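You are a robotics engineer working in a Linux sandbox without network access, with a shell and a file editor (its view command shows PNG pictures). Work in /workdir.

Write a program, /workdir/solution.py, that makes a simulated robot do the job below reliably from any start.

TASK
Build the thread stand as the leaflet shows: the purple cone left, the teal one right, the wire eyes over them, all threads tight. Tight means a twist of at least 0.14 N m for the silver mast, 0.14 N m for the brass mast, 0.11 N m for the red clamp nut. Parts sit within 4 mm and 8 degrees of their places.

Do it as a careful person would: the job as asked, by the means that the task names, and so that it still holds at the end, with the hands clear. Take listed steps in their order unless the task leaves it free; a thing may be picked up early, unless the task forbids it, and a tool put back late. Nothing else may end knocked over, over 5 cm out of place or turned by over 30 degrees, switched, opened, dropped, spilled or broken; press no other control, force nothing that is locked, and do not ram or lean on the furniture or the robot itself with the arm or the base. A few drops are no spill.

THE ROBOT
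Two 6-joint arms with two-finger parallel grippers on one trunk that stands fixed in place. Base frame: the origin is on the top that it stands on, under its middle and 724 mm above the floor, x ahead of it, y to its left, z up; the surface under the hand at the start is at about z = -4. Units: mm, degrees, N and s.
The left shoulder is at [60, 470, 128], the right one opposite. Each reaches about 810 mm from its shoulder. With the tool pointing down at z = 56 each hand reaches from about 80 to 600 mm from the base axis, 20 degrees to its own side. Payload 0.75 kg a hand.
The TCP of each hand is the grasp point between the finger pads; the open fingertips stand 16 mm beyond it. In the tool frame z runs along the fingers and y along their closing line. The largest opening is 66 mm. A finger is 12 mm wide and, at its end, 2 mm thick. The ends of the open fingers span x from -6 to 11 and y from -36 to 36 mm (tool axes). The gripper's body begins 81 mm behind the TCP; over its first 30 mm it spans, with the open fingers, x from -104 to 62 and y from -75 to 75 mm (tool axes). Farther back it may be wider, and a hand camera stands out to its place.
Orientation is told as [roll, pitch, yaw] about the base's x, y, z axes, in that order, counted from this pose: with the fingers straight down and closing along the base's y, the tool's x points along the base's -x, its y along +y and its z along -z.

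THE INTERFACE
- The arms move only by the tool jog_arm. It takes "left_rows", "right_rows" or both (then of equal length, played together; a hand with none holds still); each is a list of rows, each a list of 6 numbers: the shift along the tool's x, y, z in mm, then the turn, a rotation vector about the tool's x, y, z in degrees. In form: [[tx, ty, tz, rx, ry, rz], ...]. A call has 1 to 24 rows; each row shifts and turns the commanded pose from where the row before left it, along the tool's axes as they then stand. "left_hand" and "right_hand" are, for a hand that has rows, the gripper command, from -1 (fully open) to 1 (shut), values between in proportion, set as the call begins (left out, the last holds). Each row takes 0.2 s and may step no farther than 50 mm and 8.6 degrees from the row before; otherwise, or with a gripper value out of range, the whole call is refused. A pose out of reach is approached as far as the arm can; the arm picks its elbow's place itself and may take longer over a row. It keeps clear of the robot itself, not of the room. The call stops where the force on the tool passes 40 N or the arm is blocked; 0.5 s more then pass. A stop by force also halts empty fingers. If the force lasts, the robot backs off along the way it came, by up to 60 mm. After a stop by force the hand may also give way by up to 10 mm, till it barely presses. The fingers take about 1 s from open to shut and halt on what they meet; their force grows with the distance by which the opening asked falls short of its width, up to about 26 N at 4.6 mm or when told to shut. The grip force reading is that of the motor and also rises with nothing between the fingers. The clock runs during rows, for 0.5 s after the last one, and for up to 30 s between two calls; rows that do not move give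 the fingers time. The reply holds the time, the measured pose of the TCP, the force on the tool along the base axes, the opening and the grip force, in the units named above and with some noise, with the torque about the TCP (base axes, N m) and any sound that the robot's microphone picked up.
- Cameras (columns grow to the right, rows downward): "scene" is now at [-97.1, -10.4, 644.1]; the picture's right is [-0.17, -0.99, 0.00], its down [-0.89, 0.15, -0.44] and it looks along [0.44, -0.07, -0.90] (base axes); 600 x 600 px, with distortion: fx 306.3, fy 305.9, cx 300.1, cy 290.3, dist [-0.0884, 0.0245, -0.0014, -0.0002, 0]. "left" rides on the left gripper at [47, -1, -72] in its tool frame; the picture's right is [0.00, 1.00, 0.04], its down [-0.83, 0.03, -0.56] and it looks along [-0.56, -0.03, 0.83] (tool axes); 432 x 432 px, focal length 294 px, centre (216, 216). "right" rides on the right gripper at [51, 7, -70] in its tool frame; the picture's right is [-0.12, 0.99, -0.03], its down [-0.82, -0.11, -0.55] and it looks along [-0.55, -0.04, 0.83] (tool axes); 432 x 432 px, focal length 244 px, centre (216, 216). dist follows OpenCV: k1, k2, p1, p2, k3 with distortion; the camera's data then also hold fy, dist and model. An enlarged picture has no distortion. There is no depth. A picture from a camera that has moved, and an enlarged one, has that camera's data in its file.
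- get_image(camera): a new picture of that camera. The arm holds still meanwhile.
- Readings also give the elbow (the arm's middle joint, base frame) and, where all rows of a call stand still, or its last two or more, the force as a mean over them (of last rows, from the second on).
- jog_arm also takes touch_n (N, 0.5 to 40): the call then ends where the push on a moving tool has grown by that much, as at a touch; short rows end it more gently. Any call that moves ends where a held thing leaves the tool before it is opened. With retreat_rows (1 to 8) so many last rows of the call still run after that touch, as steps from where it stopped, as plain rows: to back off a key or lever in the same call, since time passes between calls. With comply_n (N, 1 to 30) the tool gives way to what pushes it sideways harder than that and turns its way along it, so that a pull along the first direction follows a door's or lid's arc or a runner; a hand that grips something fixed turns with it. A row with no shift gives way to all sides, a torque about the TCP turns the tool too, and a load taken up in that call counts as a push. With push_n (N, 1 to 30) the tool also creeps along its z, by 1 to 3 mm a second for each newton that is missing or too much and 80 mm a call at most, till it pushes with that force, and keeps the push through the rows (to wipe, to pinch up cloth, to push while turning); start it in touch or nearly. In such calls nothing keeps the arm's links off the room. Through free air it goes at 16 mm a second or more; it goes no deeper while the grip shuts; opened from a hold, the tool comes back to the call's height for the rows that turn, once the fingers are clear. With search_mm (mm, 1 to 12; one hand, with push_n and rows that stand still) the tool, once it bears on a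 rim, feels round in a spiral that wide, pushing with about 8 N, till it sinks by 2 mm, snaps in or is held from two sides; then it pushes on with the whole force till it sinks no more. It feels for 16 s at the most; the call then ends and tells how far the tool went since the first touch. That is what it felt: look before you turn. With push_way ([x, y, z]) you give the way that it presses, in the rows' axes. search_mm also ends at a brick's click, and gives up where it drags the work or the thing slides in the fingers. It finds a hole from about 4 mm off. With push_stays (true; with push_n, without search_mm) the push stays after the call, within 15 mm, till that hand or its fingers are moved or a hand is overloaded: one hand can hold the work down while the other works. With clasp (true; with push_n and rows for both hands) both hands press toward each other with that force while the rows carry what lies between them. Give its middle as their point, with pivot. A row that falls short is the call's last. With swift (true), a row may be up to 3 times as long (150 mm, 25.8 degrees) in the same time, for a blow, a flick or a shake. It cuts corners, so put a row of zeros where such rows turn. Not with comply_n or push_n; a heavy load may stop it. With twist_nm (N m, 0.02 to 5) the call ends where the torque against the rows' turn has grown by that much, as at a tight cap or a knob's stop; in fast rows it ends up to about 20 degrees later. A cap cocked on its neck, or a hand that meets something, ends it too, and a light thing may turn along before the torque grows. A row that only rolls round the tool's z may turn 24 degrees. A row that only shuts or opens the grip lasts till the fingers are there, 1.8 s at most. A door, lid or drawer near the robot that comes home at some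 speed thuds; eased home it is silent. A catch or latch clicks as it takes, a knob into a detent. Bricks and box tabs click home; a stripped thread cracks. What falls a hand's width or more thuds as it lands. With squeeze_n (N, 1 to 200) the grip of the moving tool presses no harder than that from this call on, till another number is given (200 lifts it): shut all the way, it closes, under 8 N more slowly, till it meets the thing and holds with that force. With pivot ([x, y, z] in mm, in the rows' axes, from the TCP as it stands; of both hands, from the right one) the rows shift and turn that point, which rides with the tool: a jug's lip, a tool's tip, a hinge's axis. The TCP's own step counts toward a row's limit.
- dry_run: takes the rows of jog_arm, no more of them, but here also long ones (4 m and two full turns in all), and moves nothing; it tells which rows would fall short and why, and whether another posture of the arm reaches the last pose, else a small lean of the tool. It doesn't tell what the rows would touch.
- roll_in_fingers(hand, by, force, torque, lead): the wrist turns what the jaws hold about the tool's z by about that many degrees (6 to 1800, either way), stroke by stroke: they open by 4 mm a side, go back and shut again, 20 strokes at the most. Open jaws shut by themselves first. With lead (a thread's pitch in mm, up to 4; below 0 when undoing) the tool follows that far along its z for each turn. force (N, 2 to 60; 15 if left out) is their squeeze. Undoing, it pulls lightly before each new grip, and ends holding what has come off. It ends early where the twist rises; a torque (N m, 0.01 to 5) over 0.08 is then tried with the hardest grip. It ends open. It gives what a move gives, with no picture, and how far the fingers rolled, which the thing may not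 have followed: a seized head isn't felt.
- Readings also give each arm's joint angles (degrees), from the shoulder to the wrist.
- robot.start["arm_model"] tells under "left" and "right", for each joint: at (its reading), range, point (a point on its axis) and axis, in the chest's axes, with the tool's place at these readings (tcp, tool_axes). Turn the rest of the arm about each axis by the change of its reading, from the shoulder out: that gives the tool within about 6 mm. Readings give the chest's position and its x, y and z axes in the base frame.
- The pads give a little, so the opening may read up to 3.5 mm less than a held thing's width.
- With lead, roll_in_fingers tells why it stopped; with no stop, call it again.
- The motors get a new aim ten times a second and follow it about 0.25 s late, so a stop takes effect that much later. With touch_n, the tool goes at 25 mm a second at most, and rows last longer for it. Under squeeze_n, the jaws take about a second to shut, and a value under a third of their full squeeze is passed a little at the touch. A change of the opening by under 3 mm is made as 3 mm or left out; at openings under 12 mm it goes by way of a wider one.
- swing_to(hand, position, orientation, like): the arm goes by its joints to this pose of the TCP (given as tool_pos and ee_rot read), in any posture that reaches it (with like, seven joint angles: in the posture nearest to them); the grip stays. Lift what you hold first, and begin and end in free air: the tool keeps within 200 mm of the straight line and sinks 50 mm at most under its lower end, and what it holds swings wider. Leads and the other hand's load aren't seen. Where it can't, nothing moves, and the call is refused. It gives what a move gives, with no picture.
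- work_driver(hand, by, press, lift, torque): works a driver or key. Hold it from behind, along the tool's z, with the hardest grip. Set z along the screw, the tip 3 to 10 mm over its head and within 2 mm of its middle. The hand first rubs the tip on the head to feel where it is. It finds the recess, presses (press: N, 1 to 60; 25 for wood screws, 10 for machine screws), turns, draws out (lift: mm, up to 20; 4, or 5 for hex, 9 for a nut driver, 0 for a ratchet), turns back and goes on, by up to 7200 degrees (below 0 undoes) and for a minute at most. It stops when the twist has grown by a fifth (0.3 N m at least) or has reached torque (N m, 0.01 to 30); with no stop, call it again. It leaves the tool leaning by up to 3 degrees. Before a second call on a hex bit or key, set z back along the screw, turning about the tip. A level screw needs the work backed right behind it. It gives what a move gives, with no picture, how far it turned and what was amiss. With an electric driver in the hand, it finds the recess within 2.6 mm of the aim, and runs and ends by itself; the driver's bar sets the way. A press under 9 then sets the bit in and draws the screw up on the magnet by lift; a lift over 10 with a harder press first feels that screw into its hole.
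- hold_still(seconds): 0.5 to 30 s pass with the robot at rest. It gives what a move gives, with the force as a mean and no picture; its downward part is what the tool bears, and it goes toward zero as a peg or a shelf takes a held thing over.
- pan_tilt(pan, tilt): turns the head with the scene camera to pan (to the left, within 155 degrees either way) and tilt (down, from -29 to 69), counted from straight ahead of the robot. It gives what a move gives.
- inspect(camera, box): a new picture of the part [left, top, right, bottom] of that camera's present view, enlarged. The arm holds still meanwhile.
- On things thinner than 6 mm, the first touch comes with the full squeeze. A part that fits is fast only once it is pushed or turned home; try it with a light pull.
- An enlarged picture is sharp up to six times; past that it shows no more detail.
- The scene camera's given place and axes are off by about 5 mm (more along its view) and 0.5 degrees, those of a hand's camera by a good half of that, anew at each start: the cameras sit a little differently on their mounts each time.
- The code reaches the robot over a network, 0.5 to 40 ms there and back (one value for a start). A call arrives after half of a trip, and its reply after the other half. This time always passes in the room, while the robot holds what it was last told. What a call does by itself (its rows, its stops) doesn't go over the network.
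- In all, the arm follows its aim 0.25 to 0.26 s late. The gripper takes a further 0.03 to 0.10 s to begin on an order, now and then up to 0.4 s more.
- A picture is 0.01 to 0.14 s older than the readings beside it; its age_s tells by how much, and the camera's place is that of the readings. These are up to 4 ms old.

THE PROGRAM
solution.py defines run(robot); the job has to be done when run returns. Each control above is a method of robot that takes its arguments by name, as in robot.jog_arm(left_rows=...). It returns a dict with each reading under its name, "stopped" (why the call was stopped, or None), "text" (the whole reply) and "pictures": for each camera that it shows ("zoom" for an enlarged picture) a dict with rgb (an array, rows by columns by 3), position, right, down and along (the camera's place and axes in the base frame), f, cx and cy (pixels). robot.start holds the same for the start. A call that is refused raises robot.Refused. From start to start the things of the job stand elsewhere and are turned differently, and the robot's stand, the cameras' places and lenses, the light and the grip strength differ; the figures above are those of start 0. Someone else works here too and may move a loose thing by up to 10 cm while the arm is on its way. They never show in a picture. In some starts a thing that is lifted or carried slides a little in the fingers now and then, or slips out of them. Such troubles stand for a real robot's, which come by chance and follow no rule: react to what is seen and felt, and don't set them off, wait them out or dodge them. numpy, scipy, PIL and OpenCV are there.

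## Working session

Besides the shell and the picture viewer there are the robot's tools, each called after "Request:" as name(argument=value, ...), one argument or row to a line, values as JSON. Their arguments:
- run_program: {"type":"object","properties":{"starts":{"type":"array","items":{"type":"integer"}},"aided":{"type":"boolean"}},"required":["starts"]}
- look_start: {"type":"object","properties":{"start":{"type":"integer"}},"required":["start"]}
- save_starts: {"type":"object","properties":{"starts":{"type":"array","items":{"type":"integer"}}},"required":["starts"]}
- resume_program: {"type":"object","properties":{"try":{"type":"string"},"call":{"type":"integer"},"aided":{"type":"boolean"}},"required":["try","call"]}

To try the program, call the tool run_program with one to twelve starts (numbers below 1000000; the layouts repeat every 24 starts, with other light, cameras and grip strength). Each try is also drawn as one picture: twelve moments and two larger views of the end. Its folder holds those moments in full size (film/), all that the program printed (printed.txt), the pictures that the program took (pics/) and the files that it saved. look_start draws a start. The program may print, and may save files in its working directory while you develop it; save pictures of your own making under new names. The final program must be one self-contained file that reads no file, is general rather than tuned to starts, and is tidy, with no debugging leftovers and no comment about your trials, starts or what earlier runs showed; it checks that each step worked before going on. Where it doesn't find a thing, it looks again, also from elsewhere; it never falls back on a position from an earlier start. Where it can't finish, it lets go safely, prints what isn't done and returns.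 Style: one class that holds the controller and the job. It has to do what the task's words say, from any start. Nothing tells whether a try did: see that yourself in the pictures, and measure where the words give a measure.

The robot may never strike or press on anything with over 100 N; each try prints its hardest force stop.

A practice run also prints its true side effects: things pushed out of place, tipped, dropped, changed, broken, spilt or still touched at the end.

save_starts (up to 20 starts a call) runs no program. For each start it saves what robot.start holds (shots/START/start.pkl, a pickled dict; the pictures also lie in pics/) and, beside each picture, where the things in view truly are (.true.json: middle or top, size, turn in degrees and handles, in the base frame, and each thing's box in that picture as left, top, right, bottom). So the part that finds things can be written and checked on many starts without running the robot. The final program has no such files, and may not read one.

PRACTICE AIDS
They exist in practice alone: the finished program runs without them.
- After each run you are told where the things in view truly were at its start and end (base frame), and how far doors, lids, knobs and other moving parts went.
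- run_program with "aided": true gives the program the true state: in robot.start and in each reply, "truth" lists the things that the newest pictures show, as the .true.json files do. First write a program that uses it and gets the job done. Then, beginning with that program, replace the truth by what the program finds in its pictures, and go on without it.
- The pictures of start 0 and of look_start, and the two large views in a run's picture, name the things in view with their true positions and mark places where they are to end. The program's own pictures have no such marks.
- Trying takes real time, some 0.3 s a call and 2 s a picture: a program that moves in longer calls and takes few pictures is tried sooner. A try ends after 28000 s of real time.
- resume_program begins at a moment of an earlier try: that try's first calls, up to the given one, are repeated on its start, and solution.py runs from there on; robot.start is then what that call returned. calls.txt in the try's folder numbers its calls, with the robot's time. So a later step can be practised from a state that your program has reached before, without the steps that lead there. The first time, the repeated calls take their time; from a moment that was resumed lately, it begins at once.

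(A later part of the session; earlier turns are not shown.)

View /workdir/runs/037_start102/film.png

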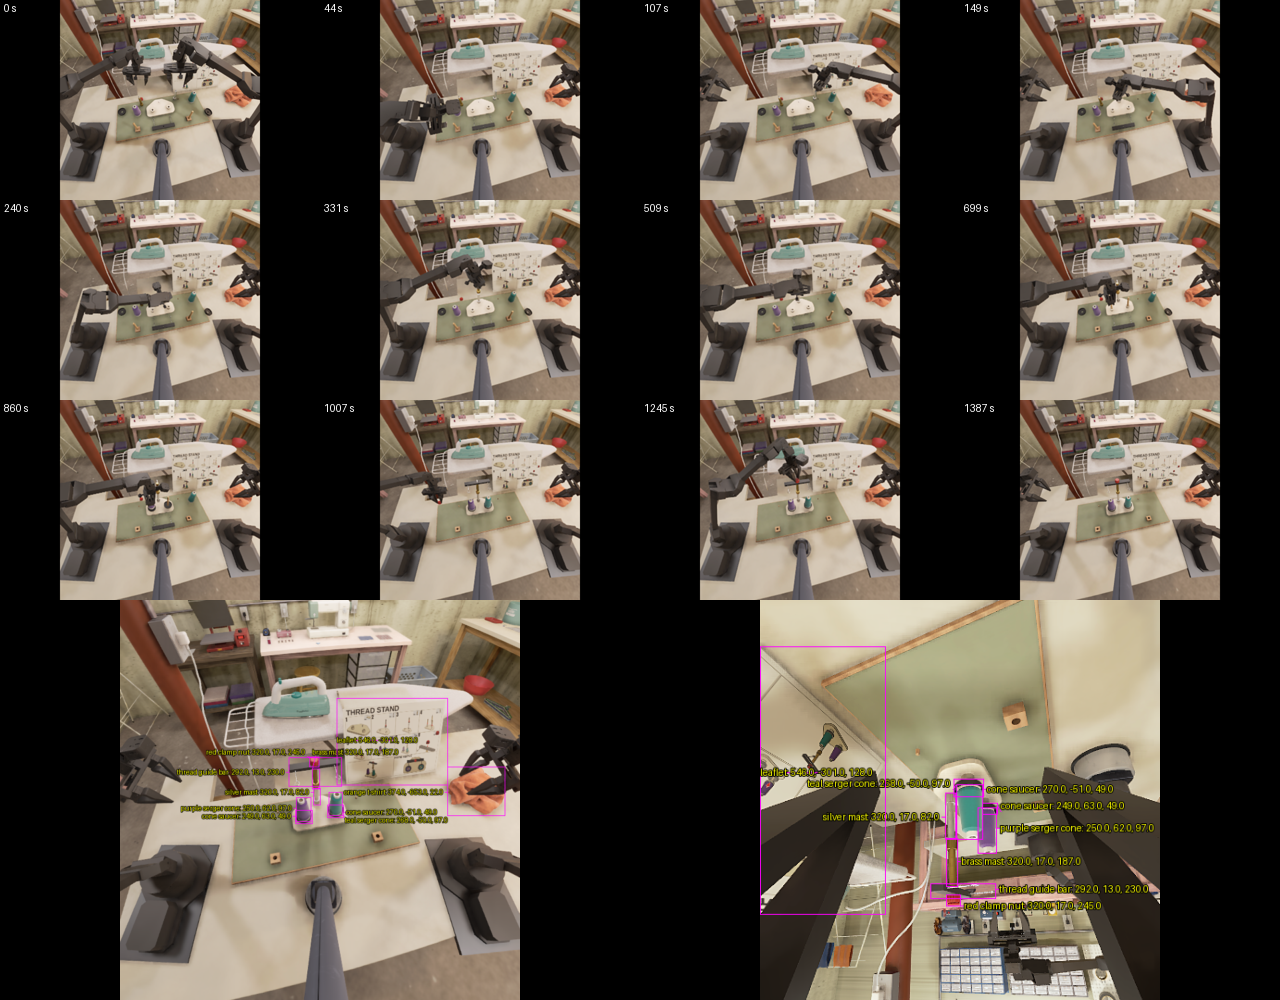

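Request:
run_program(
  starts=[105,106,108,112,114,115],
)

```text
start 105: the program ran to its end; ended at 1630 s after 1424 calls; force stops 0; side effects: none; picture: runs/038_start105/film.png
truly, at the start (base frame, mm): thread guide bar middle [137.0, -47.0, 10.0], turned 96.0 degrees; wooden spindle middle [144.0, 144.0, 66.0], turned 93.0 degrees; cone saucer middle [353.0, 176.0, 9.0], turned -176.0 degrees; purple serger cone middle [297.0, -318.0, 56.0], turned 41.0 degrees; wooden spindle middle [154.0, -213.0, 66.0], turned 88.0 degrees; cone saucer middle [212.0, -352.0, 11.0], turned 4.0 degrees; teal serger cone middle [287.0, 254.0, 56.0], turned 18.0 degrees; silver mast middle [300.0, 133.0, 64.0], turned -171.0 degrees; brass mast middle [327.0, -197.0, 65.0], turned 74.0 degrees; red clamp nut middle [212.0, -238.0, 14.0], turned 105.0 degrees; thread stand foot middle [273.0, -26.0, 22.0], turned -85.0 degrees; thread stand parts board middle [226.0, -30.0, 8.0], turned -85.0 degrees; iron heat dial middle [724.0, 18.0, 230.0], turned to 0.0 degrees (shut 0.0, open 270.0); iron middle [723.0, 33.0, 227.0], turned -85.0 degrees; leaflet middle [511.0, -390.0, 125.0], turned -86.0 degrees
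truly, at the end (base frame, mm): thread guide bar middle [296.0, -23.0, 229.0], turned -75.0 degrees; cone saucer middle [247.0, 24.0, 46.0], turned 149.0 degrees; purple serger cone middle [248.0, 24.0, 95.0], turned 50.0 degrees; cone saucer middle [278.0, -88.0, 46.0], turned -38.0 degrees; teal serger cone middle [279.0, -89.0, 95.0], turned 37.0 degrees; silver mast middle [324.0, -15.0, 80.0], turned 0.0 degrees; brass mast middle [324.0, -15.0, 186.0], turned -93.0 degrees; red clamp nut middle [324.0, -15.0, 245.0], turned -70.0 degrees; leaflet middle [511.0, -390.0, 125.0], turned -86.0 degrees; orange t-shirt middle [306.0, -692.0, 19.0], its own corners (two of the hem, then the upper outer ends) [[324.0, -698.0, -6.0], [285.0, -643.0, -6.0], [261.0, -609.0, -2.0], [378.0, -758.0, -6.0]], the middle of its top edge [295.0, -578.0, -6.0], 24% lying open; thread stand foot middle [289.0, -25.0, 22.0], turned -75.0 degrees
truly, parts that move: iron heat dial turns from 0 (shut) to 270 (open) degrees: 0 at the start, 0 to 0 on the way, 0 at the end
Mishap: the guide bar is not seen on its mast.
Mishap: the guide bar is not seen on its mast.

start 106: the program ran to its end; ended at 1255 s after 1178 calls; force stops 0; side effects: none; picture: runs/038_start106/film.png
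truly, at the start (base frame, mm): thread guide bar middle [140.0, -131.0, 7.0], turned -88.0 degrees; wooden spindle middle [130.0, 85.0, 59.0], turned -163.0 degrees; cone saucer middle [352.0, 219.0, 3.0], turned 75.0 degrees; purple serger cone middle [230.0, 212.0, 51.0], turned -137.0 degrees; wooden spindle middle [165.0, -226.0, 59.0], turned 72.0 degrees; cone saucer middle [228.0, -311.0, 8.0], turned 116.0 degrees; teal serger cone middle [311.0, -446.0, 9.0], turned 2.0 degrees; silver mast middle [306.0, 119.0, 58.0], turned 173.0 degrees; brass mast middle [344.0, -180.0, 59.0], turned -105.0 degrees; red clamp nut middle [216.0, -246.0, 10.0], turned 150.0 degrees; thread stand foot middle [275.0, -46.0, 18.0], turned -84.0 degrees; thread stand parts board middle [231.0, -51.0, 5.0], turned -84.0 degrees; leaflet middle [521.0, -432.0, 123.0], turned -84.0 degrees; orange t-shirt middle [321.0, -711.0, 16.0], its own corners (two of the hem, then the upper outer ends) [[339.0, -717.0, -9.0], [300.0, -663.0, -9.0], [274.0, -629.0, -5.0], [394.0, -777.0, -9.0]], the middle of its top edge [309.0, -597.0, -8.0], 24% lying open; iron heat dial middle [728.0, 4.0, 229.0], turned to 0.0 degrees (shut 0.0, open 270.0); iron middle [727.0, 19.0, 226.0], turned -84.0 degrees
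truly, at the end (base frame, mm): thread guide bar middle [284.0, -47.0, 215.0], turned -86.0 degrees; cone saucer middle [247.0, 6.0, 41.0], turned 0.0 degrees; purple serger cone middle [247.0, 6.0, 88.0], turned -163.0 degrees; cone saucer middle [255.0, -106.0, 41.0], turned 78.0 degrees; teal serger cone middle [255.0, -107.0, 88.0], turned 131.0 degrees; silver mast middle [311.0, -44.0, 73.0], turned -129.0 degrees; brass mast middle [311.0, -44.0, 174.0], turned -28.0 degrees; red clamp nut middle [311.0, -44.0, 230.0], turned -121.0 degrees; leaflet middle [521.0, -432.0, 123.0], turned -84.0 degrees; orange t-shirt middle [321.0, -711.0, 15.0], its own corners (two of the hem, then the upper outer ends) [[339.0, -717.0, -9.0], [300.0, -663.0, -9.0], [274.0, -629.0, -4.0], [394.0, -777.0, -9.0]], the middle of its top edge [310.0, -593.0, -8.0], 24% lying open; thread stand foot middle [276.0, -47.0, 18.0], turned -85.0 degrees; thread stand parts board middle [231.0, -51.0, 5.0], turned -84.0 degrees
truly, parts that move: iron heat dial turns from 0 (shut) to 270 (open) degrees: 0 at the start, 0 to 0 on the way, 0 at the end

start 108: the program ran to its end; ended at 1558 s after 1498 calls; force stops 0; side effects: none; picture: runs/038_start108/film.png
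truly, at the start (base frame, mm): thread guide bar middle [131.0, -90.0, 11.0], turned 107.0 degrees; wooden spindle middle [91.0, 132.0, 67.0], turned 71.0 degrees; cone saucer middle [125.0, 257.0, 12.0], turned -48.0 degrees; purple serger cone middle [264.0, 281.0, 58.0], turned -17.0 degrees; wooden spindle middle [154.0, -217.0, 67.0], turned 38.0 degrees; cone saucer middle [208.0, -352.0, 12.0], turned 137.0 degrees; teal serger cone middle [283.0, -226.0, 58.0], turned 94.0 degrees; silver mast middle [279.0, 120.0, 66.0], turned 46.0 degrees; brass mast middle [342.0, -171.0, 66.0], turned -146.0 degrees; red clamp nut middle [209.0, -172.0, 15.0], turned 159.0 degrees; thread stand foot middle [255.0, -19.0, 23.0], turned -80.0 degrees; thread stand parts board middle [209.0, -27.0, 10.0], turned -80.0 degrees; leaflet middle [530.0, -347.0, 126.0], turned -80.0 degrees; iron heat dial middle [701.0, 68.0, 228.0], turned to 0.0 degrees (shut 0.0, open 270.0); iron middle [698.0, 81.0, 225.0], turned -80.0 degrees
truly, at the end (base frame, mm): thread guide bar middle [266.0, -16.0, 232.0], turned -81.0 degrees; cone saucer middle [221.0, 35.0, 48.0], turned -28.0 degrees; purple serger cone middle [221.0, 36.0, 97.0], turned -61.0 degrees; cone saucer middle [239.0, -81.0, 48.0], turned 69.0 degrees; teal serger cone middle [239.0, -80.0, 97.0], turned 143.0 degrees; silver mast middle [293.0, -12.0, 81.0], turned 30.0 degrees; brass mast middle [293.0, -12.0, 188.0], turned -165.0 degrees; red clamp nut middle [293.0, -12.0, 247.0], turned 121.0 degrees; leaflet middle [530.0, -347.0, 126.0], turned -80.0 degrees; orange t-shirt middle [350.0, -678.0, 20.0], its own corners (two of the hem, then the upper outer ends) [[369.0, -683.0, -5.0], [325.0, -631.0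, -5.0], [297.0, -600.0, -1.0], [428.0, -738.0, -5.0]], the middle of its top edge [329.0, -566.0, -5.0], 24% lying open; thread stand foot middle [257.0, -18.0, 23.0], turned -80.0 degrees
truly, parts that move: iron heat dial turns from 0 (shut) to 270 (open) degrees: 0 at the start, 0 to 0 on the way, 0 at the end

start 112: the program ran to its end; ended at 2221 s after 2369 calls; force stops 0; side effects: none; picture: runs/038_start112/film.png
truly, at the start (base frame, mm): thread guide bar middle [142.0, -56.0, 13.0], turned 96.0 degrees; wooden spindle middle [101.0, 112.0, 65.0], turned 19.0 degrees; cone saucer middle [19.0, 194.0, 9.0], turned 175.0 degrees; purple serger cone middle [187.0, 296.0, 45.0], turned 122.0 degrees; wooden spindle middle [182.0, -211.0, 65.0], turned -42.0 degrees; cone saucer middle [192.0, -380.0, 3.0], turned 29.0 degrees; teal serger cone middle [339.0, -278.0, 57.0], turned 112.0 degrees; silver mast middle [280.0, 110.0, 64.0], turned 150.0 degrees; brass mast middle [316.0, -188.0, 65.0], turned -4.0 degrees; red clamp nut middle [99.0, 75.0, 16.0], turned 143.0 degrees; thread stand foot middle [256.0, -29.0, 24.0], turned -80.0 degrees; thread stand parts board middle [213.0, -37.0, 11.0], turned -80.0 degrees; leaflet middle [520.0, -347.0, 129.0], turned -80.0 degrees; iron heat dial middle [704.0, 57.0, 235.0], turned to 0.0 degrees (shut 0.0, open 270.0); iron middle [701.0, 72.0, 232.0], turned -80.0 degrees
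truly, at the end (base frame, mm): thread guide bar middle [264.0, -29.0, 221.0], turned -79.0 degrees; cone saucer middle [222.0, 21.0, 47.0], turned -90.0 degrees; purple serger cone middle [222.0, 21.0, 94.0], turned 105.0 degrees; cone saucer middle [242.0, -89.0, 47.0], turned -179.0 degrees; teal serger cone middle [243.0, -89.0, 94.0], turned 179.0 degrees; silver mast middle [291.0, -23.0, 79.0], turned -52.0 degrees; brass mast middle [291.0, -23.0, 180.0], turned -179.0 degrees; red clamp nut middle [291.0, -23.0, 235.0], turned -176.0 degrees; leaflet middle [520.0, -347.0, 129.0], turned -80.0 degrees; orange t-shirt middle [354.0, -689.0, 22.0], its own corners (two of the hem, then the upper outer ends) [[372.0, -693.0, -2.0], [329.0, -642.0, -2.0], [301.0, -610.0, 2.0], [432.0, -748.0, -3.0]], the middle of its top edge [332.0, -576.0, -2.0], 24% lying open; thread stand foot middle [256.0, -30.0, 24.0], turned -80.0 degrees; thread stand parts board middle [213.0, -37.0, 11.0], turned -80.0 degrees
truly, parts that move: iron heat dial turns from 0 (shut) to 270 (open) degrees: 0 at the start, 0 to 0 on the way, 0 at the end
Mishap: the clamp nut does not go on.
Mishap: the clamp nut does not go on.

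start 114: the program ran to its end; ended at 1639 s after 1524 calls; force stops 0; side effects: none; picture: runs/038_start114/film.png
truly, at the start (base frame, mm): thread guide bar middle [126.0, 27.0, 11.0], turned -85.0 degrees; wooden spindle middle [123.0, 131.0, 63.0], turned 36.0 degrees; cone saucer middle [145.0, 274.0, 12.0], turned 160.0 degrees; purple serger cone middle [263.0, 345.0, 43.0], turned -92.0 degrees; wooden spindle middle [170.0, -173.0, 63.0], turned 101.0 degrees; cone saucer middle [221.0, -263.0, 12.0], turned -31.0 degrees; teal serger cone middle [270.0, -145.0, 54.0], turned -151.0 degrees; silver mast middle [333.0, -149.0, 62.0], turned 179.0 degrees; brass mast middle [300.0, 150.0, 63.0], turned 40.0 degrees; red clamp nut middle [277.0, -312.0, 3.0], turned 86.0 degrees; thread stand foot middle [271.0, 11.0, 22.0], turned -82.0 degrees; thread stand parts board middle [228.0, 4.0, 9.0], turned -82.0 degrees; leaflet middle [533.0, -353.0, 127.0], turned -81.0 degrees; iron heat dial middle [722.0, 83.0, 230.0], turned to 0.0 degrees (shut 0.0, open 270.0); iron middle [720.0, 97.0, 227.0], turned -82.0 degrees
truly, at the end (base frame, mm): thread guide bar middle [283.0, 18.0, 218.0], turned -80.0 degrees; cone saucer middle [238.0, 65.0, 45.0], turned 154.0 degrees; purple serger cone middle [238.0, 66.0, 91.0], turned -133.0 degrees; wooden spindle middle [261.0, -44.0, 78.0], turned 109.0 degrees; cone saucer middle [261.0, -44.0, 45.0], turned -60.0 degrees; teal serger cone middle [261.0, -44.0, 91.0], turned -115.0 degrees; silver mast middle [309.0, 22.0, 77.0], turned -83.0 degrees; brass mast middle [309.0, 22.0, 178.0], turned 157.0 degrees; red clamp nut middle [309.0, 22.0, 233.0], turned -33.0 degrees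; leaflet middle [533.0, -353.0, 127.0], turned -81.0 degrees; orange t-shirt middle [347.0, -651.0, 20.0], its own corners (two of the hem, then the upper outer ends) [[366.0, -656.0, -5.0], [324.0, -604.0, -4.0], [297.0, -571.0, 0.0], [423.0, -713.0, -5.0]], the middle of its top edge [330.0, -538.0, -4.0], 24% lying open
truly, parts that move: iron heat dial turns from 0 (shut) to 270 (open) degrees: 0 at the start, 0 to 0 on the way, 0 at the end
Mishap: the spindle does not go on.

start 115: the program ran to its end; ended at 1452 s after 1210 calls; force stops 0; side effects: none; picture: runs/038_start115/film.png
truly, at the start (base frame, mm): thread guide bar middle [165.0, -17.0, 10.0], turned 93.0 degrees; wooden spindle middle [143.0, 145.0, 64.0], turned -108.0 degrees; cone saucer middle [277.0, 305.0, 8.0], turned -159.0 degrees; purple serger cone middle [240.0, 221.0, 55.0], turned 126.0 degrees; wooden spindle middle [160.0, -199.0, 64.0], turned -146.0 degrees; cone saucer middle [238.0, -354.0, 7.0], turned -61.0 degrees; teal serger cone middle [334.0, -274.0, 55.0], turned -134.0 degrees; silver mast middle [315.0, 153.0, 63.0], turned -81.0 degrees; brass mast middle [324.0, -193.0, 64.0], turned -152.0 degrees; red clamp nut middle [98.0, -132.0, 8.0], turned -156.0 degrees; thread stand foot middle [283.0, -21.0, 22.0], turned -87.0 degrees; thread stand parts board middle [237.0, -23.0, 8.0], turned -87.0 degrees; leaflet middle [501.0, -370.0, 126.0], turned -87.0 degrees; iron heat dial middle [737.0, 6.0, 232.0], turned to 0.0 degrees (shut 0.0, open 270.0); iron middle [736.0, 21.0, 229.0], turned -87.0 degrees; cream pillowcase middle [752.0, -383.0, 156.0], its own corners [[625.0, -206.0, 153.0], [626.0, -213.0, 155.0], [624.0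, -211.0, 157.0], [632.0, -207.0, 157.0]], 28% lying open
truly, at the end (base frame, mm): thread guide bar middle [292.0, -19.0, 225.0], turned -87.0 degrees; wooden spindle middle [255.0, 37.0, 80.0], turned -120.0 degrees; cone saucer middle [255.0, 36.0, 46.0], turned 2.0 degrees; purple serger cone middle [256.0, 37.0, 94.0], turned 93.0 degrees; wooden spindle middle [260.0, -79.0, 80.0], turned -115.0 degrees; cone saucer middle [260.0, -78.0, 46.0], turned 81.0 degrees; teal serger cone middle [260.0, -80.0, 94.0], turned -80.0 degrees; silver mast middle [320.0, -18.0, 78.0], turned -29.0 degrees; brass mast middle [320.0, -18.0, 183.0], turned -64.0 degrees; red clamp nut middle [320.0, -18.0, 240.0], turned 161.0 degrees; leaflet middle [501.0, -370.0, 126.0], turned -87.0 degrees; orange t-shirt middle [292.0, -687.0, 19.0], its own corners (two of the hem, then the upper outer ends) [[310.0, -694.0, -6.0], [273.0, -637.0, -6.0], [250.0, -602.0, -2.0], [362.0, -756.0, -6.0]], the middle of its top edge [286.0, -572.0, -6.0], 24% lying open
truly, parts that move: iron heat dial turns from 0 (shut) to 270 (open) degrees: 0 at the start, 0 to 0 on the way, 0 at the end
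Mishap: the clamp nut is not where it was.
Mishap: the clamp nut does not lie as it seemed to.
```

View /workdir/runs/038_start105/film.png

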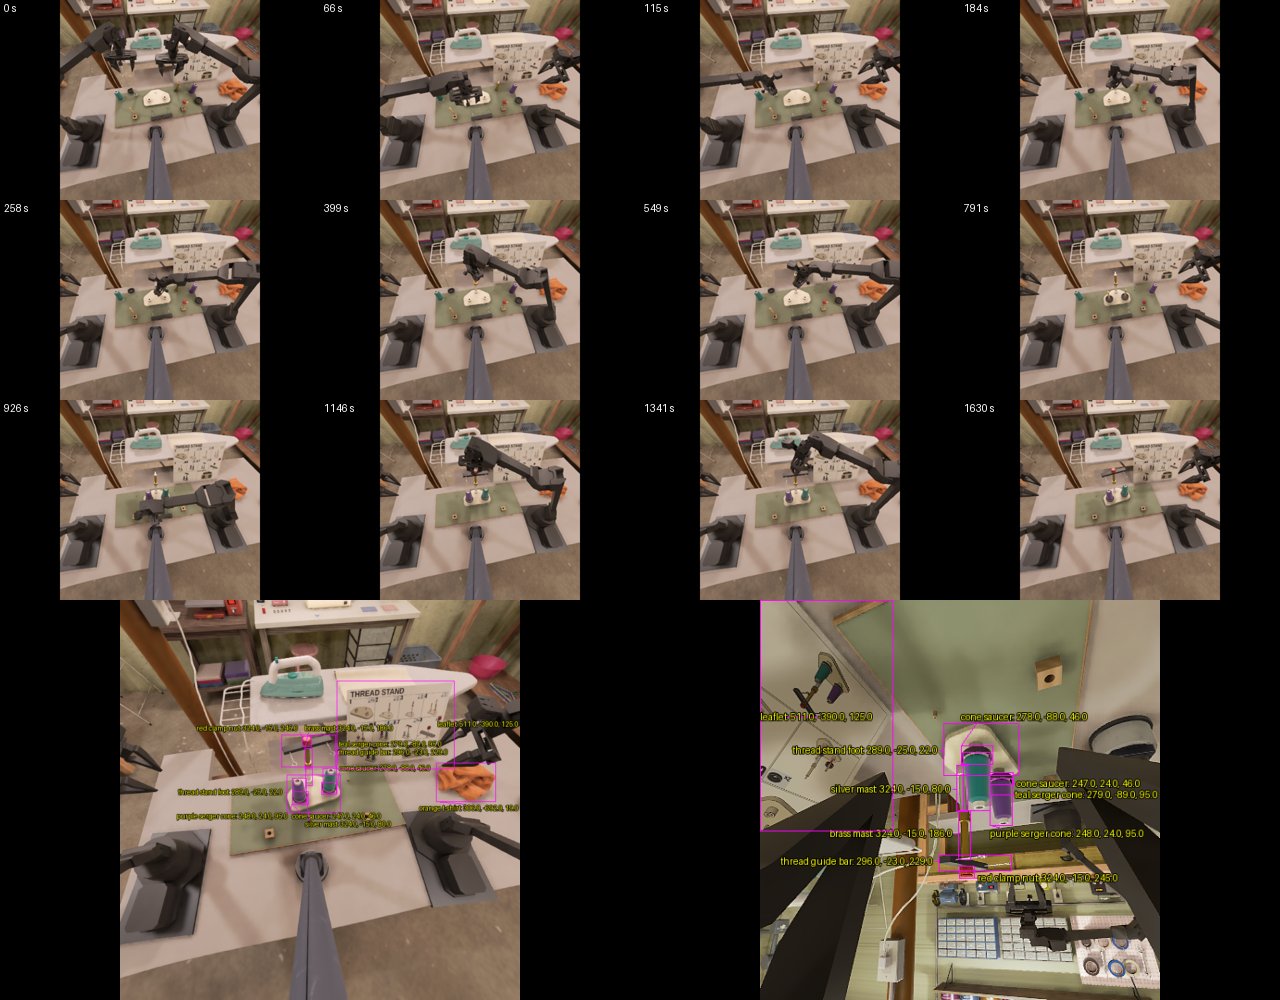

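View /workdir/runs/038_start112/film.png

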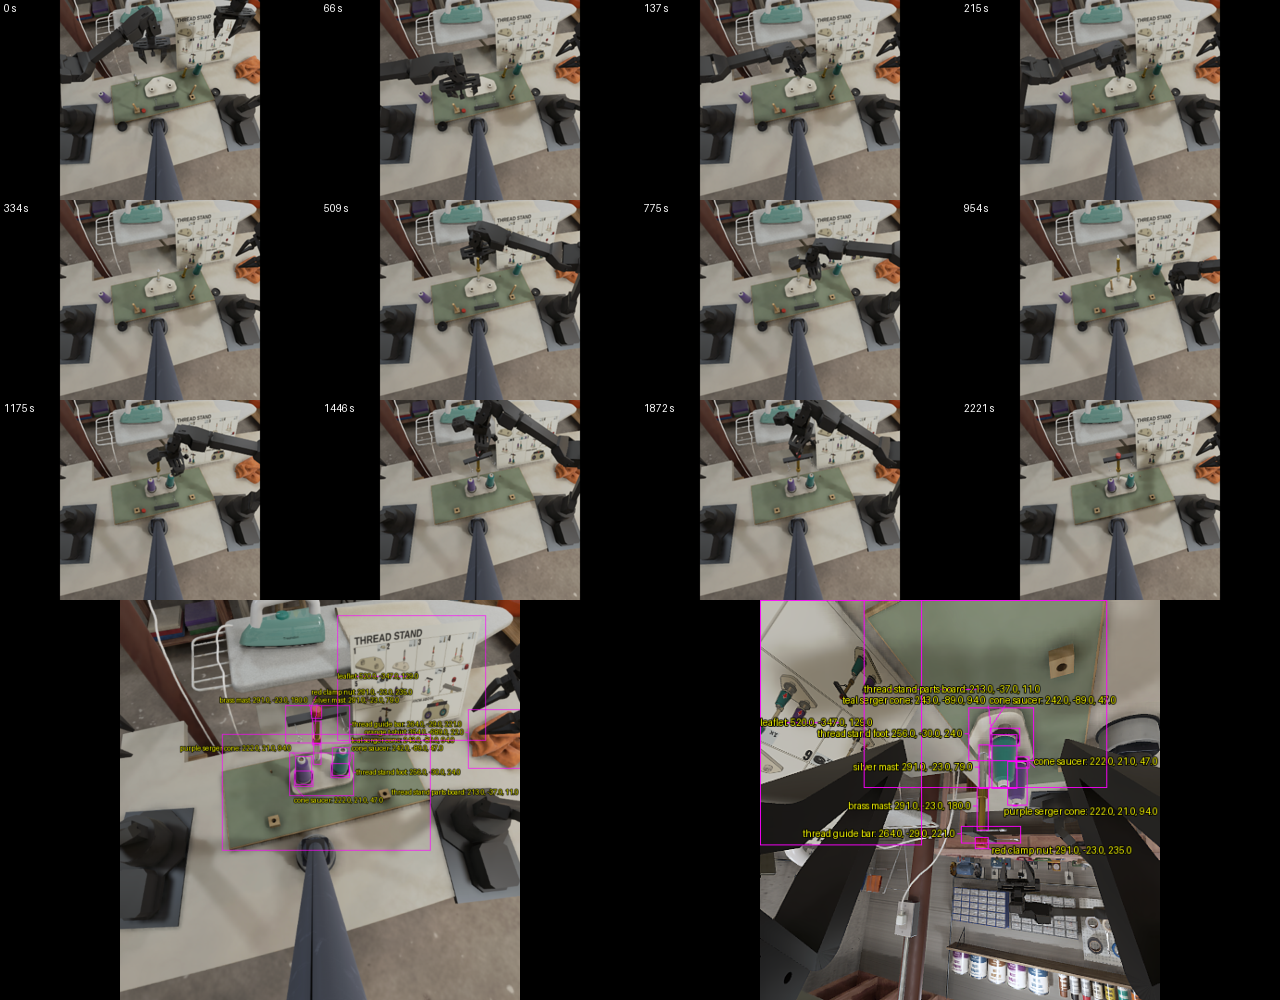

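```bash
cd /workdir; tail -30 runs/038_start112/calls.txt | cut -c1-260; ls runs/038_start112/film; ls runs/038_start112/pics | wc -l; ls runs/038_start112/pics | tail -8
```

```text
2340 2206.8 s jog_arm
2341 2208.1 s jog_arm
2342 2209.2 s jog_arm
2343 2210.8 s jog_arm
2344 2210.8 s inspect
2345 2210.8 s inspect
2346 2210.8 s inspect
2347 2211.5 s inspect
2348 2211.6 s inspect
2349 2211.6 s inspect
2350 2211.8 s inspect
2351 2211.8 s inspect
2352 2211.9 s inspect
2353 2217.1 s jog_arm
2354 2218.6 s jog_arm
2355 2218.6 s inspect
2356 2218.7 s inspect
2357 2218.7 s inspect
2358 2219.4 s inspect
2359 2219.4 s inspect
2360 2219.5 s inspect
2361 2219.8 s inspect
2362 2219.9 s inspect
2363 2219.9 s inspect
2364 2220.7 s inspect
2365 2220.7 s inspect
2366 2220.7 s inspect
2367 2221.1 s inspect
2368 2221.1 s inspect
2369 2221.2 s inspect
00_0s.png
01_66s.png
02_137s.png
03_215s.png
04_334s.png
05_509s.png
06_775s.png
07_954s.png
08_1175s.png
09_1446s.png
10_1872s.png
11_2221s.png
1604
995_zoom.json
995_zoom.png
996_zoom.json
996_zoom.png
998_zoom.json
998_zoom.png
999_zoom.json
999_zoom.png
```

```bash
cd /workdir; cat dev/src/e_job.py
```

```text
    # ------------------------------------------------------------ choosing grips

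    def standoff(self, part):
        """The tool's shift from a grip to where the fingers are clear of the part."""
        spot = GRIPS[part.kind]
        return shift(z=-(2 * part.middle[2] - spot.height - spot.depth / 2 + 30))

    def costs(self, arm, part, tools, rise, gaps):
        """How awkward it is to enter grips along the fingers and leave upward, or the reverse."""
        back = self.standoff(part)
        joints = self.joints_at(arm, np.array([tools, tools @ scaled(back, 0.4), tools @ back,
                                               shift(z=rise / 2) @ tools, shift(z=rise) @ tools]))
        room, slant, costs = slack(joints).min(0), 180 - lean(tools), np.full(len(tools), np.inf)
        if (able := (room > 0) & (slant < 65)).any():
            joints = joints[:, able]
            near = gaps(joints).min(0)
            costs[able] = np.where(near > -1, 30 * np.exp(-near / 3), np.inf) + slant[able] / 20 \
                + 20 / (room[able] + 1) + (joints ** 2).max(0) @ (0, 0, 0, 1, 0, 1 / 3)
        return costs

    def choose(self, part, options):
        """The best of some scored tool poses that the robot permits, if there is one."""
        refused = []
        for option in ranked(option for option in options if np.isfinite(option.score)):
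            if not any(option.arm is other.arm and alike(option.tool, other.tool, 14)
                       for other in refused):
                if self.permitted(option.arm, [option.tool @ self.standoff(part), option.tool]):
                    return option
                refused.append(option)
        return None

    def plan(self, part, start, goal, rise=0):
        """The arm and the grip that suit best to take a part from one pose to another, if any."""
        spot, options = GRIPS[part.kind], []
        headings = (90, 270) if part.kind == "bar" else np.arange(0, 360, 15)
        for arm in self.arms:
            gaps = self.clearance(arm, gape(spot), ignore=part, alone=True)
            for tilt, shallower in product(range(-168, 181, 12), (0, max(12 - spot.depth, 1.5))):
                holds = grips(spot, tilt, headings) @ shift(z=-shallower)
                tools = start @ holds
                costs = self.costs(arm, part, tools, 35, gaps) + 6 * (shallower > 0)
                if np.isfinite(costs.min()):
                    put = self.costs(arm, part, goal @ holds, rise + 20, gaps)
                    costs += put if part.kind == "bar" else put.min()
                    costs += 3 * sum(alike(tools, tried, 25) for tried in part.tried)
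                    options += [Bag(score=-cost, arm=arm, grip=grip, tool=tool)
                                for cost, grip, tool in zip(costs, holds, tools)]
        return self.choose(part, options)

    def delivery(self, part, goal, rise=0):
        """The best way, if there is any, to lower the held part to a goal."""
        arm, headings = part.holder, np.arange(0, 1 if part.kind == "bar" else 360, 5) * DEG
        tools = goal @ spin("z", headings) @ inv(part.own.value)
        gaps = self.clearance(arm, gape(GRIPS[part.kind]), ignore=part)
        costs = self.costs(arm, part, tools, rise + 15, gaps)
        return self.choose(part, [Bag(score=-cost, arm=arm, tool=tool)
                                  for cost, tool in zip(costs, tools)])

    def tool_for(self, part, goal):
        """The tool's pose that puts the held part at a goal; a round one keeps its heading."""
        turn = heading(inv(goal) @ self.place(part)) * (part.kind != "bar")
        return goal @ spin("z", turn) @ inv(part.own.value)

    def resting_places(self, part):
        """Poses in which a part may be laid on free spots of the board, the upright ones first."""
        points, spots = self.obstacles(part), grid(range(-90, 91, 15), range(-270, 271, 15))
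        others = cKDTree(points[points[:, 2] > 2, :2])
        room = np.minimum(others.query(spots)[0], (BOARD - abs(spots)).min(1) + 10)
        spots = [spots[(room * (abs(spots[:, 1] - y) < 90)).argmax()] for y in (0, 180, -180)]
        tilts = {"bar": [0], "saucer": [0, 72]}.get(part.kind, [0, 92])
        for tilt, spot, yaw in product(tilts, spots, range(0, 360, 45)):
            turn = spin("z", yaw * DEG) @ spin("y", tilt * DEG)
            cloud = turned(turn, part.cloud - part.middle)
            if others.query(cloud[:, :2] + spot)[0].min() > 10:
                yield pose([*spot, -cloud[:, 2].min()]) @ turn @ pose(-part.middle)

    # ------------------------------------------------------------ handling parts

    def cameras(self):
        return [self.head] + [arm.camera for arm in self.arms]

    def reach_in(self, arm, part, grip, spot):
        """Brings the open fingers round a part, after a close look at it."""
        back, expected = self.standoff(part), self.place(part)
        self.park(self.other(arm))
        self.travel(arm, expected @ grip @ back)
        self.fingers(arm, gape(spot))
        self.doubt(part.own, spread(0.7, 0.7) * (not part.holder))
        views = self.look(self.standing(), self.middle(part), part.radius + 25,
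                          [self.head, arm.camera], wide=[arm.camera])
        if part.match < SURE + 0.08 and not part.holder:
            self.track(views, part, spread(1, 2), pose(part.middle))
            if part.kind in ("nut", "saucer"):
                turns = attitudes(part.kind, False) + attitudes(part.kind, True)
                places = pose(self.middle(part)) @ turns @ pose(-part.middle)
                self.reconsider(views[1:], part, places)
            if part.match < LIKELY:
                self.find(part, views[:1], SURE)
                raise RuntimeError(f"the {part.name} is not where it was")
            if not alike(self.place(part), expected, 15):
                raise RuntimeError(f"the {part.name} does not lie as it seemed to")
        if part.match < 0.3:
            raise RuntimeError(f"the {part.name} is not seen before the fingers")
        goal = self.place(part) @ grip
        self.settle(arm, goal @ back, 2)
        self.glide(arm, goal @ shift(z=-4))
        self.settle(arm, goal)

    def grasp(self, part, plan):
        """Shuts the fingers on a part."""
        arm, spot = plan.arm, GRIPS[part.kind]
        part.tried.append(plan.tool)
        self.reach_in(arm, part, plan.grip, spot)
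        self.fingers(arm, 0)
        if abs(arm.opening * self.scale.value[0] - spot.width + 1.5) > 5:
            raise RuntimeError(f"the fingers have missed the {part.name}")
        tool, point = self.place(arm), (0, 0, spot.height)
        off = carry(inv(tool) @ self.place(part), point) - carry(inv(plan.grip), point)
        self.suppose(part, tool @ pose(off * (1, 0, 1)) @ inv(plan.grip), SLIP, arm, about=tool)

    def watch(self, part, centre, radius, slip=1):
        """Sees with all cameras how a held part sits in the fingers."""
        self.doubt(part.own, slip * SLIP, inv(part.own.value))
        views = self.look([part] + self.standing(), centre, radius, self.cameras())
        self.track(views, part, SLIP, inv(part.own.value))
        if part.match < 0.3:
            raise RuntimeError(f"the {part.name} is not seen in the fingers")

    def lift(self, part):
        self.glide(part.holder, shift(z=35) @ self.place(part.holder), 6)
        self.watch(part, self.middle(part), part.radius + 25, slip=0)

    def bring(self, part, goal, rise=0):
        """Carries the held part to some height over a goal."""
        if not (way := self.delivery(part, goal, rise)):
            raise RuntimeError(f"the {part.name} can't reach its place in this grip")
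        self.travel(way.arm, shift(z=rise + 15) @ way.tool)

    def align(self, part, goal, within):
        """Steers the held part to a pose by sight."""
        for _ in range(4):
            self.settle(part.holder, self.tool_for(part, goal), 0.8 * within, part.own.value[:3, 3])
            self.watch(part, goal[:3, 3], max(part.radius, 60), slip=0.1)
            if length((self.place(part) - goal)[:2, 3]) < within:
                break

    def insert(self, part):
        """Gets the held part started on its stud or spindle, or in its hole."""
        arm, fit = part.holder, SEATS[part.kind]
        self.watch(part, self.middle(part), part.radius + 45)
        if self.support(part).match < LIKELY:
            self.check_stand(self.foot)
        for attempt in range(6):
            aside = spin("z", 2.4 * attempt) @ shift(0.2 * attempt) @ spin("z", -2.4 * attempt)
            mouth = self.seat(part) @ aside @ shift(z=fit.entry)
            self.align(part, mouth @ shift(z=2.5), fit.aim)
            self.glide(arm, self.tool_for(part, mouth @ shift(z=-8)), 2)
            self.watch(part, mouth[:3, 3], max(part.radius, 60))
            if self.sits(part, fit.entry - 4):
                return
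            self.glide(arm, shift(z=fit.entry + 6 - self.height(part)) @ self.place(arm), 3)
            self.check_stand(self.support(part))
        raise RuntimeError(f"the {part.name} does not go on")

    def lower(self, part):
        """Slides the held part down to its seat and leaves it there."""
        arm, start, end = part.holder, self.height(part), SEATS[part.kind].release
        for height in np.linspace(start, end, 2 + int(abs(start - end) / 15))[1:]:
            self.glide(arm, self.tool_for(part, self.seat(part) @ shift(z=height)), 4)
            if self.height(part) > height + 8:
                break
        self.let_go(arm, part, GRIPS[part.kind], self.foot)

    def lay_down(self, part, places):
        """Sets the held part down in the first of some poses that the hand can reach."""
        place = next((place for place in places if self.delivery(part, place)), None)
        if place is None:
            raise RuntimeError(f"there is no place to lay the {part.name} down")
        self.bring(part, place)
        self.settle(part.holder, self.tool_for(part, shift(z=8) @ place))
        self.glide(part.holder, self.tool_for(part, place), 2)
        self.let_go(part.holder, part, GRIPS[part.kind], None)

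    def withdraw(self, arm, part, spot):
        self.fingers(arm, gape(spot))
        self.glide(arm, self.place(arm) @ self.standoff(part))

    def let_go(self, arm, part, spot, holder):
        """Opens the fingers, draws them back and looks at the part."""
        self.suppose(part, self.place(part), spread(1, 1.5) * (1, 1, 2.5, 1, 1, 1), holder)
        self.withdraw(arm, part, spot)
        self.check_stand(part)

    def check_stand(self, thing):
        """Measures the stand, which may have been pushed a little, and one thing on or near it."""
        self.doubt(self.base, 0.1 * PUSH)
        self.doubt(self.foot.own, PUSH)
        centre = carry(self.place(self.foot), (0, 0, 40))
        views = self.look(self.standing(), centre, 130, self.cameras())
        if self.foot.match < SURE:
            self.track(views, self.foot, PUSH)
            if self.foot.match < 0.35:
                raise RuntimeError("the stand is not where it was")
        views = self.look(self.standing(), self.middle(thing), thing.radius + 20, self.cameras())
        if thing.match < SURE and thing is not self.foot:
            self.track(views, thing, spread(1, 1.5), pose(thing.middle))
            if thing.match < 0.35:
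                thing.known, thing.holder = False, None
                raise RuntimeError(f"the {thing.name} is not seen where it should be")

    # ------------------------------------------------------------ screwing

    def arc(self, part, spot, tilts):
        """Brings a hand round a part, and gives the grips of its longest clockwise stroke."""
        arcs = []
        for arm, tilt in product(self.arms, tilts):
            options = grips(spot, tilt, np.arange(360, 0, -NOTCH))
            tools = self.place(part) @ options
            joints = self.joints_at(arm, np.array([tools, tools @ self.standoff(part)]))
            gaps = self.clearance(arm, gape(spot), ignore=part, alone=True)
            span = longest_run((slack(joints[0]) > 4) & (gaps(joints[0]) > 1)
                               & (abs(joints[0] - np.roll(joints[0], 1, 0)).max(1) < 30 * DEG))
            doors = np.flatnonzero((slack(joints[1]) > -2)[span] & (gaps(joints[1]) > 1)[span])
            if len(span) > SHORT_STROKE and len(doors):
                arcs.append(Bag(score=len(span) - tilt / 4, arm=arm, spot=spot, grips=options[span],
                                door=doors[len(doors) // 2], stride=1 if tilt else 3))
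        if not arcs:
            raise RuntimeError(f"no hand can turn the {part.name}")
        arc = ranked(arcs)[0]
        self.reach_in(arc.arm, part, arc.grips[arc.door], spot)
        arc.tools = self.place(part) @ arc.grips
        return arc

    def swing(self, arc, end, rise=0):
        """Moves the hand along the arc, raised by so much on the way; returns a stop's reason."""
        start = length(self.joints_at(arc.arm, arc.tools) - arc.arm.joints).argmin()
        count = max(int(np.ceil(abs(end - start) / arc.stride)), 1)
        tools = arc.tools[np.linspace(start, end, count + 1).round().astype(int)]
        tools = np.concatenate([shift(z=rise) @ tools, tools[-1:]]) if rise else tools[1:]
        return self.follow(arc.arm, self.joints_at(arc.arm, tools), swift=True)

    def swing_back(self, arc, end):
        """Opens the fingers and takes them along the arc, clear of what lies below."""
        self.fingers(arc.arm, gape(arc.spot))
        if stopped := self.swing(arc, end, 7 * (arc.stride == 1)):
            raise RuntimeError(f"the {arc.arm.name} arm was stopped: {stopped}")

    def swing_on(self, arc, end):
        """Turns the gripped part, and tells whether it is still well between the fingers."""
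        stopped = self.swing(arc, end)
        return not stopped and arc.arm.opening * self.scale.value[0] > arc.spot.width - 4

    def run_down(self, part, turns):
        """Spins a part down its thread by so many turns."""
        spot = GRIPS["flutes" if part.kind == "nut" and turns < 4 else part.kind]
        arc = self.arc(part, spot, (0, 10, 20, 30, 40))
        notches = int(turns * 360 / NOTCH)
        while notches > 0:
            stroke = min(notches, len(arc.tools) - 1)
            self.swing_back(arc, 0)
            self.settle(arc.arm, arc.tools[0], 1.5)
            self.fingers(arc.arm, 0, 8 if part.kind == "nut" else 16)
            if not self.swing_on(arc, stroke):
                break
            notches -= stroke
        self.swing_back(arc, arc.door)
        self.suppose(part, self.place(part) @ shift(z=-turns * SEATS[part.kind].pitch), PUSH)
        self.let_go(arc.arm, part, arc.spot, self.foot)

    def wrench(self, arc, finish, notches):
        """Makes one slow stroke, which ends when the thread is tight; tells whether it is."""
        arm = arc.arm
        self.fingers(arm, 0, finish.squeeze)
        narrowest, twist = arm.opening, 0
        for notch in notches:
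            if not self.swing_on(arc, notch):
                break
            narrowest, twist = min(narrowest, arm.opening), max(twist, arm.twist)
            if twist > (finish.least if arm.opening > narrowest + finish.apart else finish.most):
                return True
        return False

    def tighten(self, part):
        """Turns a part by its flutes till it is tight; the nut only while the bar is square."""
        finish = NUT_FINISH if part.kind == "nut" else MAST_FINISH
        arc = self.arc(part, finish.spot, finish.tilts)
        first = max(len(arc.tools) // 2 - 12, 0)
        for _ in range(5):
            self.swing_back(arc, first)
            self.settle(arc.arm, arc.tools[first])
            if part.kind == "nut" and abs(self.skew()) > 3.5:
                break
            if self.wrench(arc, finish, range(first + 1, len(arc.tools) - first)):
                part.tight = True
                break
        self.swing_back(arc, arc.door)
        self.let_go(arc.arm, part, arc.spot, self.foot)

    def skew(self):
        """Sees by how many degrees the guide bar is turned on its mast."""
        bar, seat = self.bar, self.seat(self.bar)

        def agreement(place):
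            self.suppose(bar, place, HINGE, self.foot)
            self.project(outlines := self.outlines(views, [bar]))
            return sum(edge_score(outline.view, outline.local[None], outline.along[None], 2).sum()
                       for outline in outlines)

        self.suppose(bar, seat, HINGE, self.foot)
        views = self.look(self.standing(), seat[:3, 3], 110, self.cameras())
        if bar.match < SURE:
            before = self.belief()
            best = max(seat @ spin("z", np.arange(0, 180, 2) * DEG), key=agreement)
            self.believe(before)
            self.reconsider(views, bar, best @ spin("z", np.array([0, np.pi])))
        if bar.match < 0.35:
            raise RuntimeError(f"the {bar.name} is not seen on its mast")
        return heading(self.misfit(bar)) / DEG

    def slacken(self, nut):
        """Undoes the nut by a short stroke, which frees the guide bar."""
        arc, nut.tight = self.arc(nut, NUT_FINISH.spot, NUT_FINISH.tilts), False
        self.swing_back(arc, SHORT_STROKE)
        self.settle(arc.arm, arc.tools[SHORT_STROKE])
        self.fingers(arc.arm, 0)
        for notch in reversed(range(SHORT_STROKE)):
            if not self.swing_on(arc, notch):
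                break
        self.swing_back(arc, arc.door)
        self.let_go(arc.arm, nut, arc.spot, self.foot)

    def turn_bar(self, degrees):
        """Takes the loose guide bar beside the nut and turns it on its mast."""
        bar, start = self.bar, self.place(self.bar)
        goal = start @ spin("z", degrees * DEG)
        for beside in (shift(y=38), shift(y=-38)):
            if plan := self.plan(bar, start @ beside, goal @ beside):
                self.reach_in(plan.arm, bar, beside @ plan.grip, GRIPS["bar"])
                self.fingers(plan.arm, 0, 8)
                self.glide(plan.arm, goal @ beside @ plan.grip, 3)
                self.settle(plan.arm, goal @ beside @ plan.grip)
                self.suppose(bar, goal, HINGE, self.foot)
                self.withdraw(plan.arm, bar, GRIPS["bar"])
                self.check_stand(self.foot)
                return
        raise RuntimeError(f"no hand can turn the {bar.name}")

    def square_bar(self, nut):
        """Brings the guide bar back over the cones if it has been brushed aside."""
        for _ in range(14):
            if abs(skew := self.skew()) < (6 if nut.tight else 2.5):
                return
            if nut.tight:
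                self.slacken(nut)
            else:
                self.turn_bar(-np.clip(skew, -18, 18))
        raise RuntimeError(f"the {self.bar.name} does not stay over the cones")

    # ------------------------------------------------------------ the job

    def support(self, part):
        return next(thing for thing in self.things
                    if thing.kind == SEATS[part.kind].on and thing.side in (0, part.side))

    def seat(self, part):
        """Where a part belongs, going by the thing that carries it."""
        support = self.support(part)
        axes = self.place(support if support.kind == "spindle" else self.foot)[:3, :3]
        return pose(carry(self.place(support), SEATS[part.kind].at * (1, part.side, 1)), axes)

    def misfit(self, part):
        return inv(self.seat(part)) @ self.place(part)

    def height(self, part):
        return self.misfit(part)[2, 3]

    def sits(self, part, height):
        """Tells whether a part is in line with its seat and less than so high over it."""
        off = self.misfit(part)
        return part.known and length(off[:2, 3]) < 3.5 and off[2, 3] < height and lean(off) < 7

    def done(self, part):
        return part.holder is self.foot and self.sits(part, 2.5) \
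            and (part.tight or not SEATS[part.kind].thread)

    def restage(self, part, goal, rise):
        """Stands a part up or lays it elsewhere, so that a hand can then take it to a goal."""
        start = self.place(part)
        for place in self.resting_places(part):
            plan = self.plan(part, start, place)
            if plan and (lean(place) < lean(start) - 60 or self.plan(part, place, goal, rise)):
                self.grasp(part, plan)
                self.lift(part)
                self.lay_down(part, [place])
                return
        raise RuntimeError(f"no hand can take the {part.name} to its seat")

    def mount(self, part):
        """Fetches a part and sets it on its seat, or lays it where a hand can do so."""
        fit = SEATS[part.kind]
        goal, rise = self.seat(part) @ shift(z=fit.release), fit.entry - fit.release
        if not self.held(part):
            if not (plan := self.plan(part, self.place(part), goal, rise)):
                self.restage(part, goal, rise)
                return
            self.grasp(part, plan)
        if not self.sits(part, fit.entry - 4):
            self.lift(part)
            self.bring(part, goal, rise)
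            self.insert(part)
        self.lower(part)

    def screw(self, part):
        """Runs a part down its thread and tightens it; the nut only over a square bar."""
        fit = SEATS[part.kind]
        for _ in range(7):
            if part.kind == "nut":
                self.square_bar(part)
            if part.tight or not self.sits(part, fit.thread + 2.5):
                break
            turns = self.height(part) / fit.pitch - 0.35
            if turns > 1.2:
                self.run_down(part, turns)
            else:
                self.tighten(part)

    def advance(self, part):
        """Checks the table, then does what a part still needs."""
        self.review()
        if not part.known:
            self.seek(part)
        twins = [other for other in self.parts if other.kind == part.kind and not other.side]
        if len(twins) == 2:
            twins.sort(key=lambda twin: self.middle(twin)[1] * twin.known)
            twins[0].side, twins[1].side = -1, 1
        thread = SEATS[part.kind].thread
        if self.held(part) or not self.sits(part, thread + 2.5):
            self.mount(part)
        if thread and self.sits(part, thread + 2.5):
            self.screw(part)

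    def review(self):
        """Parks the empty hands, checks that all is where it was, and finds what is not."""
        for arm in self.arms:
            if not self.load(arm):
                self.park(arm)
        self.doubt(self.base, 0.1 * PUSH)
        self.doubt(self.foot.own, 0.3 * PUSH)
        self.fit([self.view(self.head, (0, y, 30), 220) for y in (280, 0, -280)], self.standing())
        if min(self.board.match, self.foot.match) < 0.4 and not self.find_board():
            raise RuntimeError("the board with the foot is not seen")
        missing = [part for part in self.parts if not part.holder and (
            not part.known or part.shown > 30 and part.match < (LIKELY if part.tried else SURE))]
        views = self.overview(self.head) if missing else []
        for part in sorted(missing, key=lambda part: (part.kind == "silver", -part.radius)):
            self.find(part, views)

    def seek(self, part):
        """Looks for a part with the hands' cameras, and with the arms in other postures."""
        for least in (SURE, LIKELY):
            if any(self.find(part, self.overview(arm.camera), least) for arm in self.arms):
                return
            for arm in self.arms:
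                for _ in self.vantages(arm):
                    if self.find(part, self.overview(arm.camera) + self.overview(self.head), least):
                        return
        raise RuntimeError(f"the {part.name} was not found")

    def back_off(self):
        """Opens the empty hands and draws them back from whatever they are near."""
        for arm in self.arms:
            if not self.load(arm) and not self.parked(arm):
                self.fingers(arm, min(arm.opening + 18, OPEN))
                tool = self.place(arm)
                ways = np.array([tool @ shift(z=-70), shift(z=70) @ tool, tool])
                gaps = self.clearance(arm, arm.opening)(self.joints_at(arm, ways))
                self.glide(arm, ways[np.minimum(gaps, 5).argmax()])

    def recover(self, part, afresh):
        """Sorts things out after a mishap; a lost part may have fallen onto its seat."""
        self.back_off()
        if self.held(part) and afresh:
            self.lay_down(part, self.resting_places(part))
        elif not part.known:
            before = self.belief()
            self.suppose(part, self.seat(part) @ shift(z=SEATS[part.kind].thread),
                         spread(0.7, 1) * (1, 1, 4, 1, 1, 4), self.foot)
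            self.look([part], self.middle(part), part.radius + 20, self.cameras())
            if part.match < 0.55:
                self.believe(before)
                part.known, part.holder = False, None

    def attempt(self, step, *arguments):
        """Runs a step and tells whether it went without a mishap."""
        try:
            step(*arguments)
        except (RuntimeError, ValueError, self.robot.Refused) as mishap:
            print(f"Mishap: {mishap}.")
            return False
        return True

    def install(self, part):
        """Works on a part till it is done, and tells whether it is."""
        lost = 0
        for count in range(9):
            if not self.attempt(self.advance, part):
                self.attempt(self.recover, part, count % 2)
            lost = 0 if part.known else lost + 1
            if self.done(part) or lost > 2:
                break
        return self.done(part)

    def survey(self):
        """Clears the view, finds the board and the parts, and learns the arms' errors."""
        for arm in self.arms:
            if not self.parked(arm):
                halfway = pose((230, arm.side * 380, 270), arm.reading[:3, :3])
                for joints in (joints_for(inv(arm.shoulder) @ halfway), arm.rest):
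                    self.follow(arm, self.sweep(arm.joints, joints))
        pans = [-25, 25, 0]
        while not self.find_board():
            if not pans:
                raise RuntimeError("the board with the foot was not found")
            self.command("pan_tilt", pan=pans.pop(), tilt=60)
            self.view(self.head)
        self.review()
        for arm in self.arms:
            self.look(self.standing(), None, 0, [], [arm.camera])
        for arm in self.arms:
            for _ in self.vantages(arm):
                self.look(self.standing(), self.middle(self.foot), 120, [arm.camera], [arm.camera])

    def finish(self):
        """Lays down what is still held, clears the hands and takes a last look at the stand."""
        for part in filter(self.held, self.parts):
            self.lay_down(part, self.resting_places(part))
        for arm in self.arms:
            self.park(arm)
        for part in self.parts:
            if part.holder is self.foot and part.kind == "cone":
                self.doubt(part.own, spread(1, 1))
                self.check_stand(part)
        if self.bar.holder is self.foot and abs(self.skew()) > 8:
            print("Not done: the wire eyes are not over the cones.")

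    def build(self):
        """Fits the parts in the leaflet's order, and says what isn't done."""
        if self.attempt(self.survey) or self.attempt(self.survey):
            for part in self.parts:
                if not self.install(part):
                    break
            if not self.attempt(self.finish):
                self.attempt(self.back_off)
                self.attempt(self.finish)
        for part in self.parts:
            if not self.done(part):
                print(f"Not done: the {part.name} is not fast in its place.")
```

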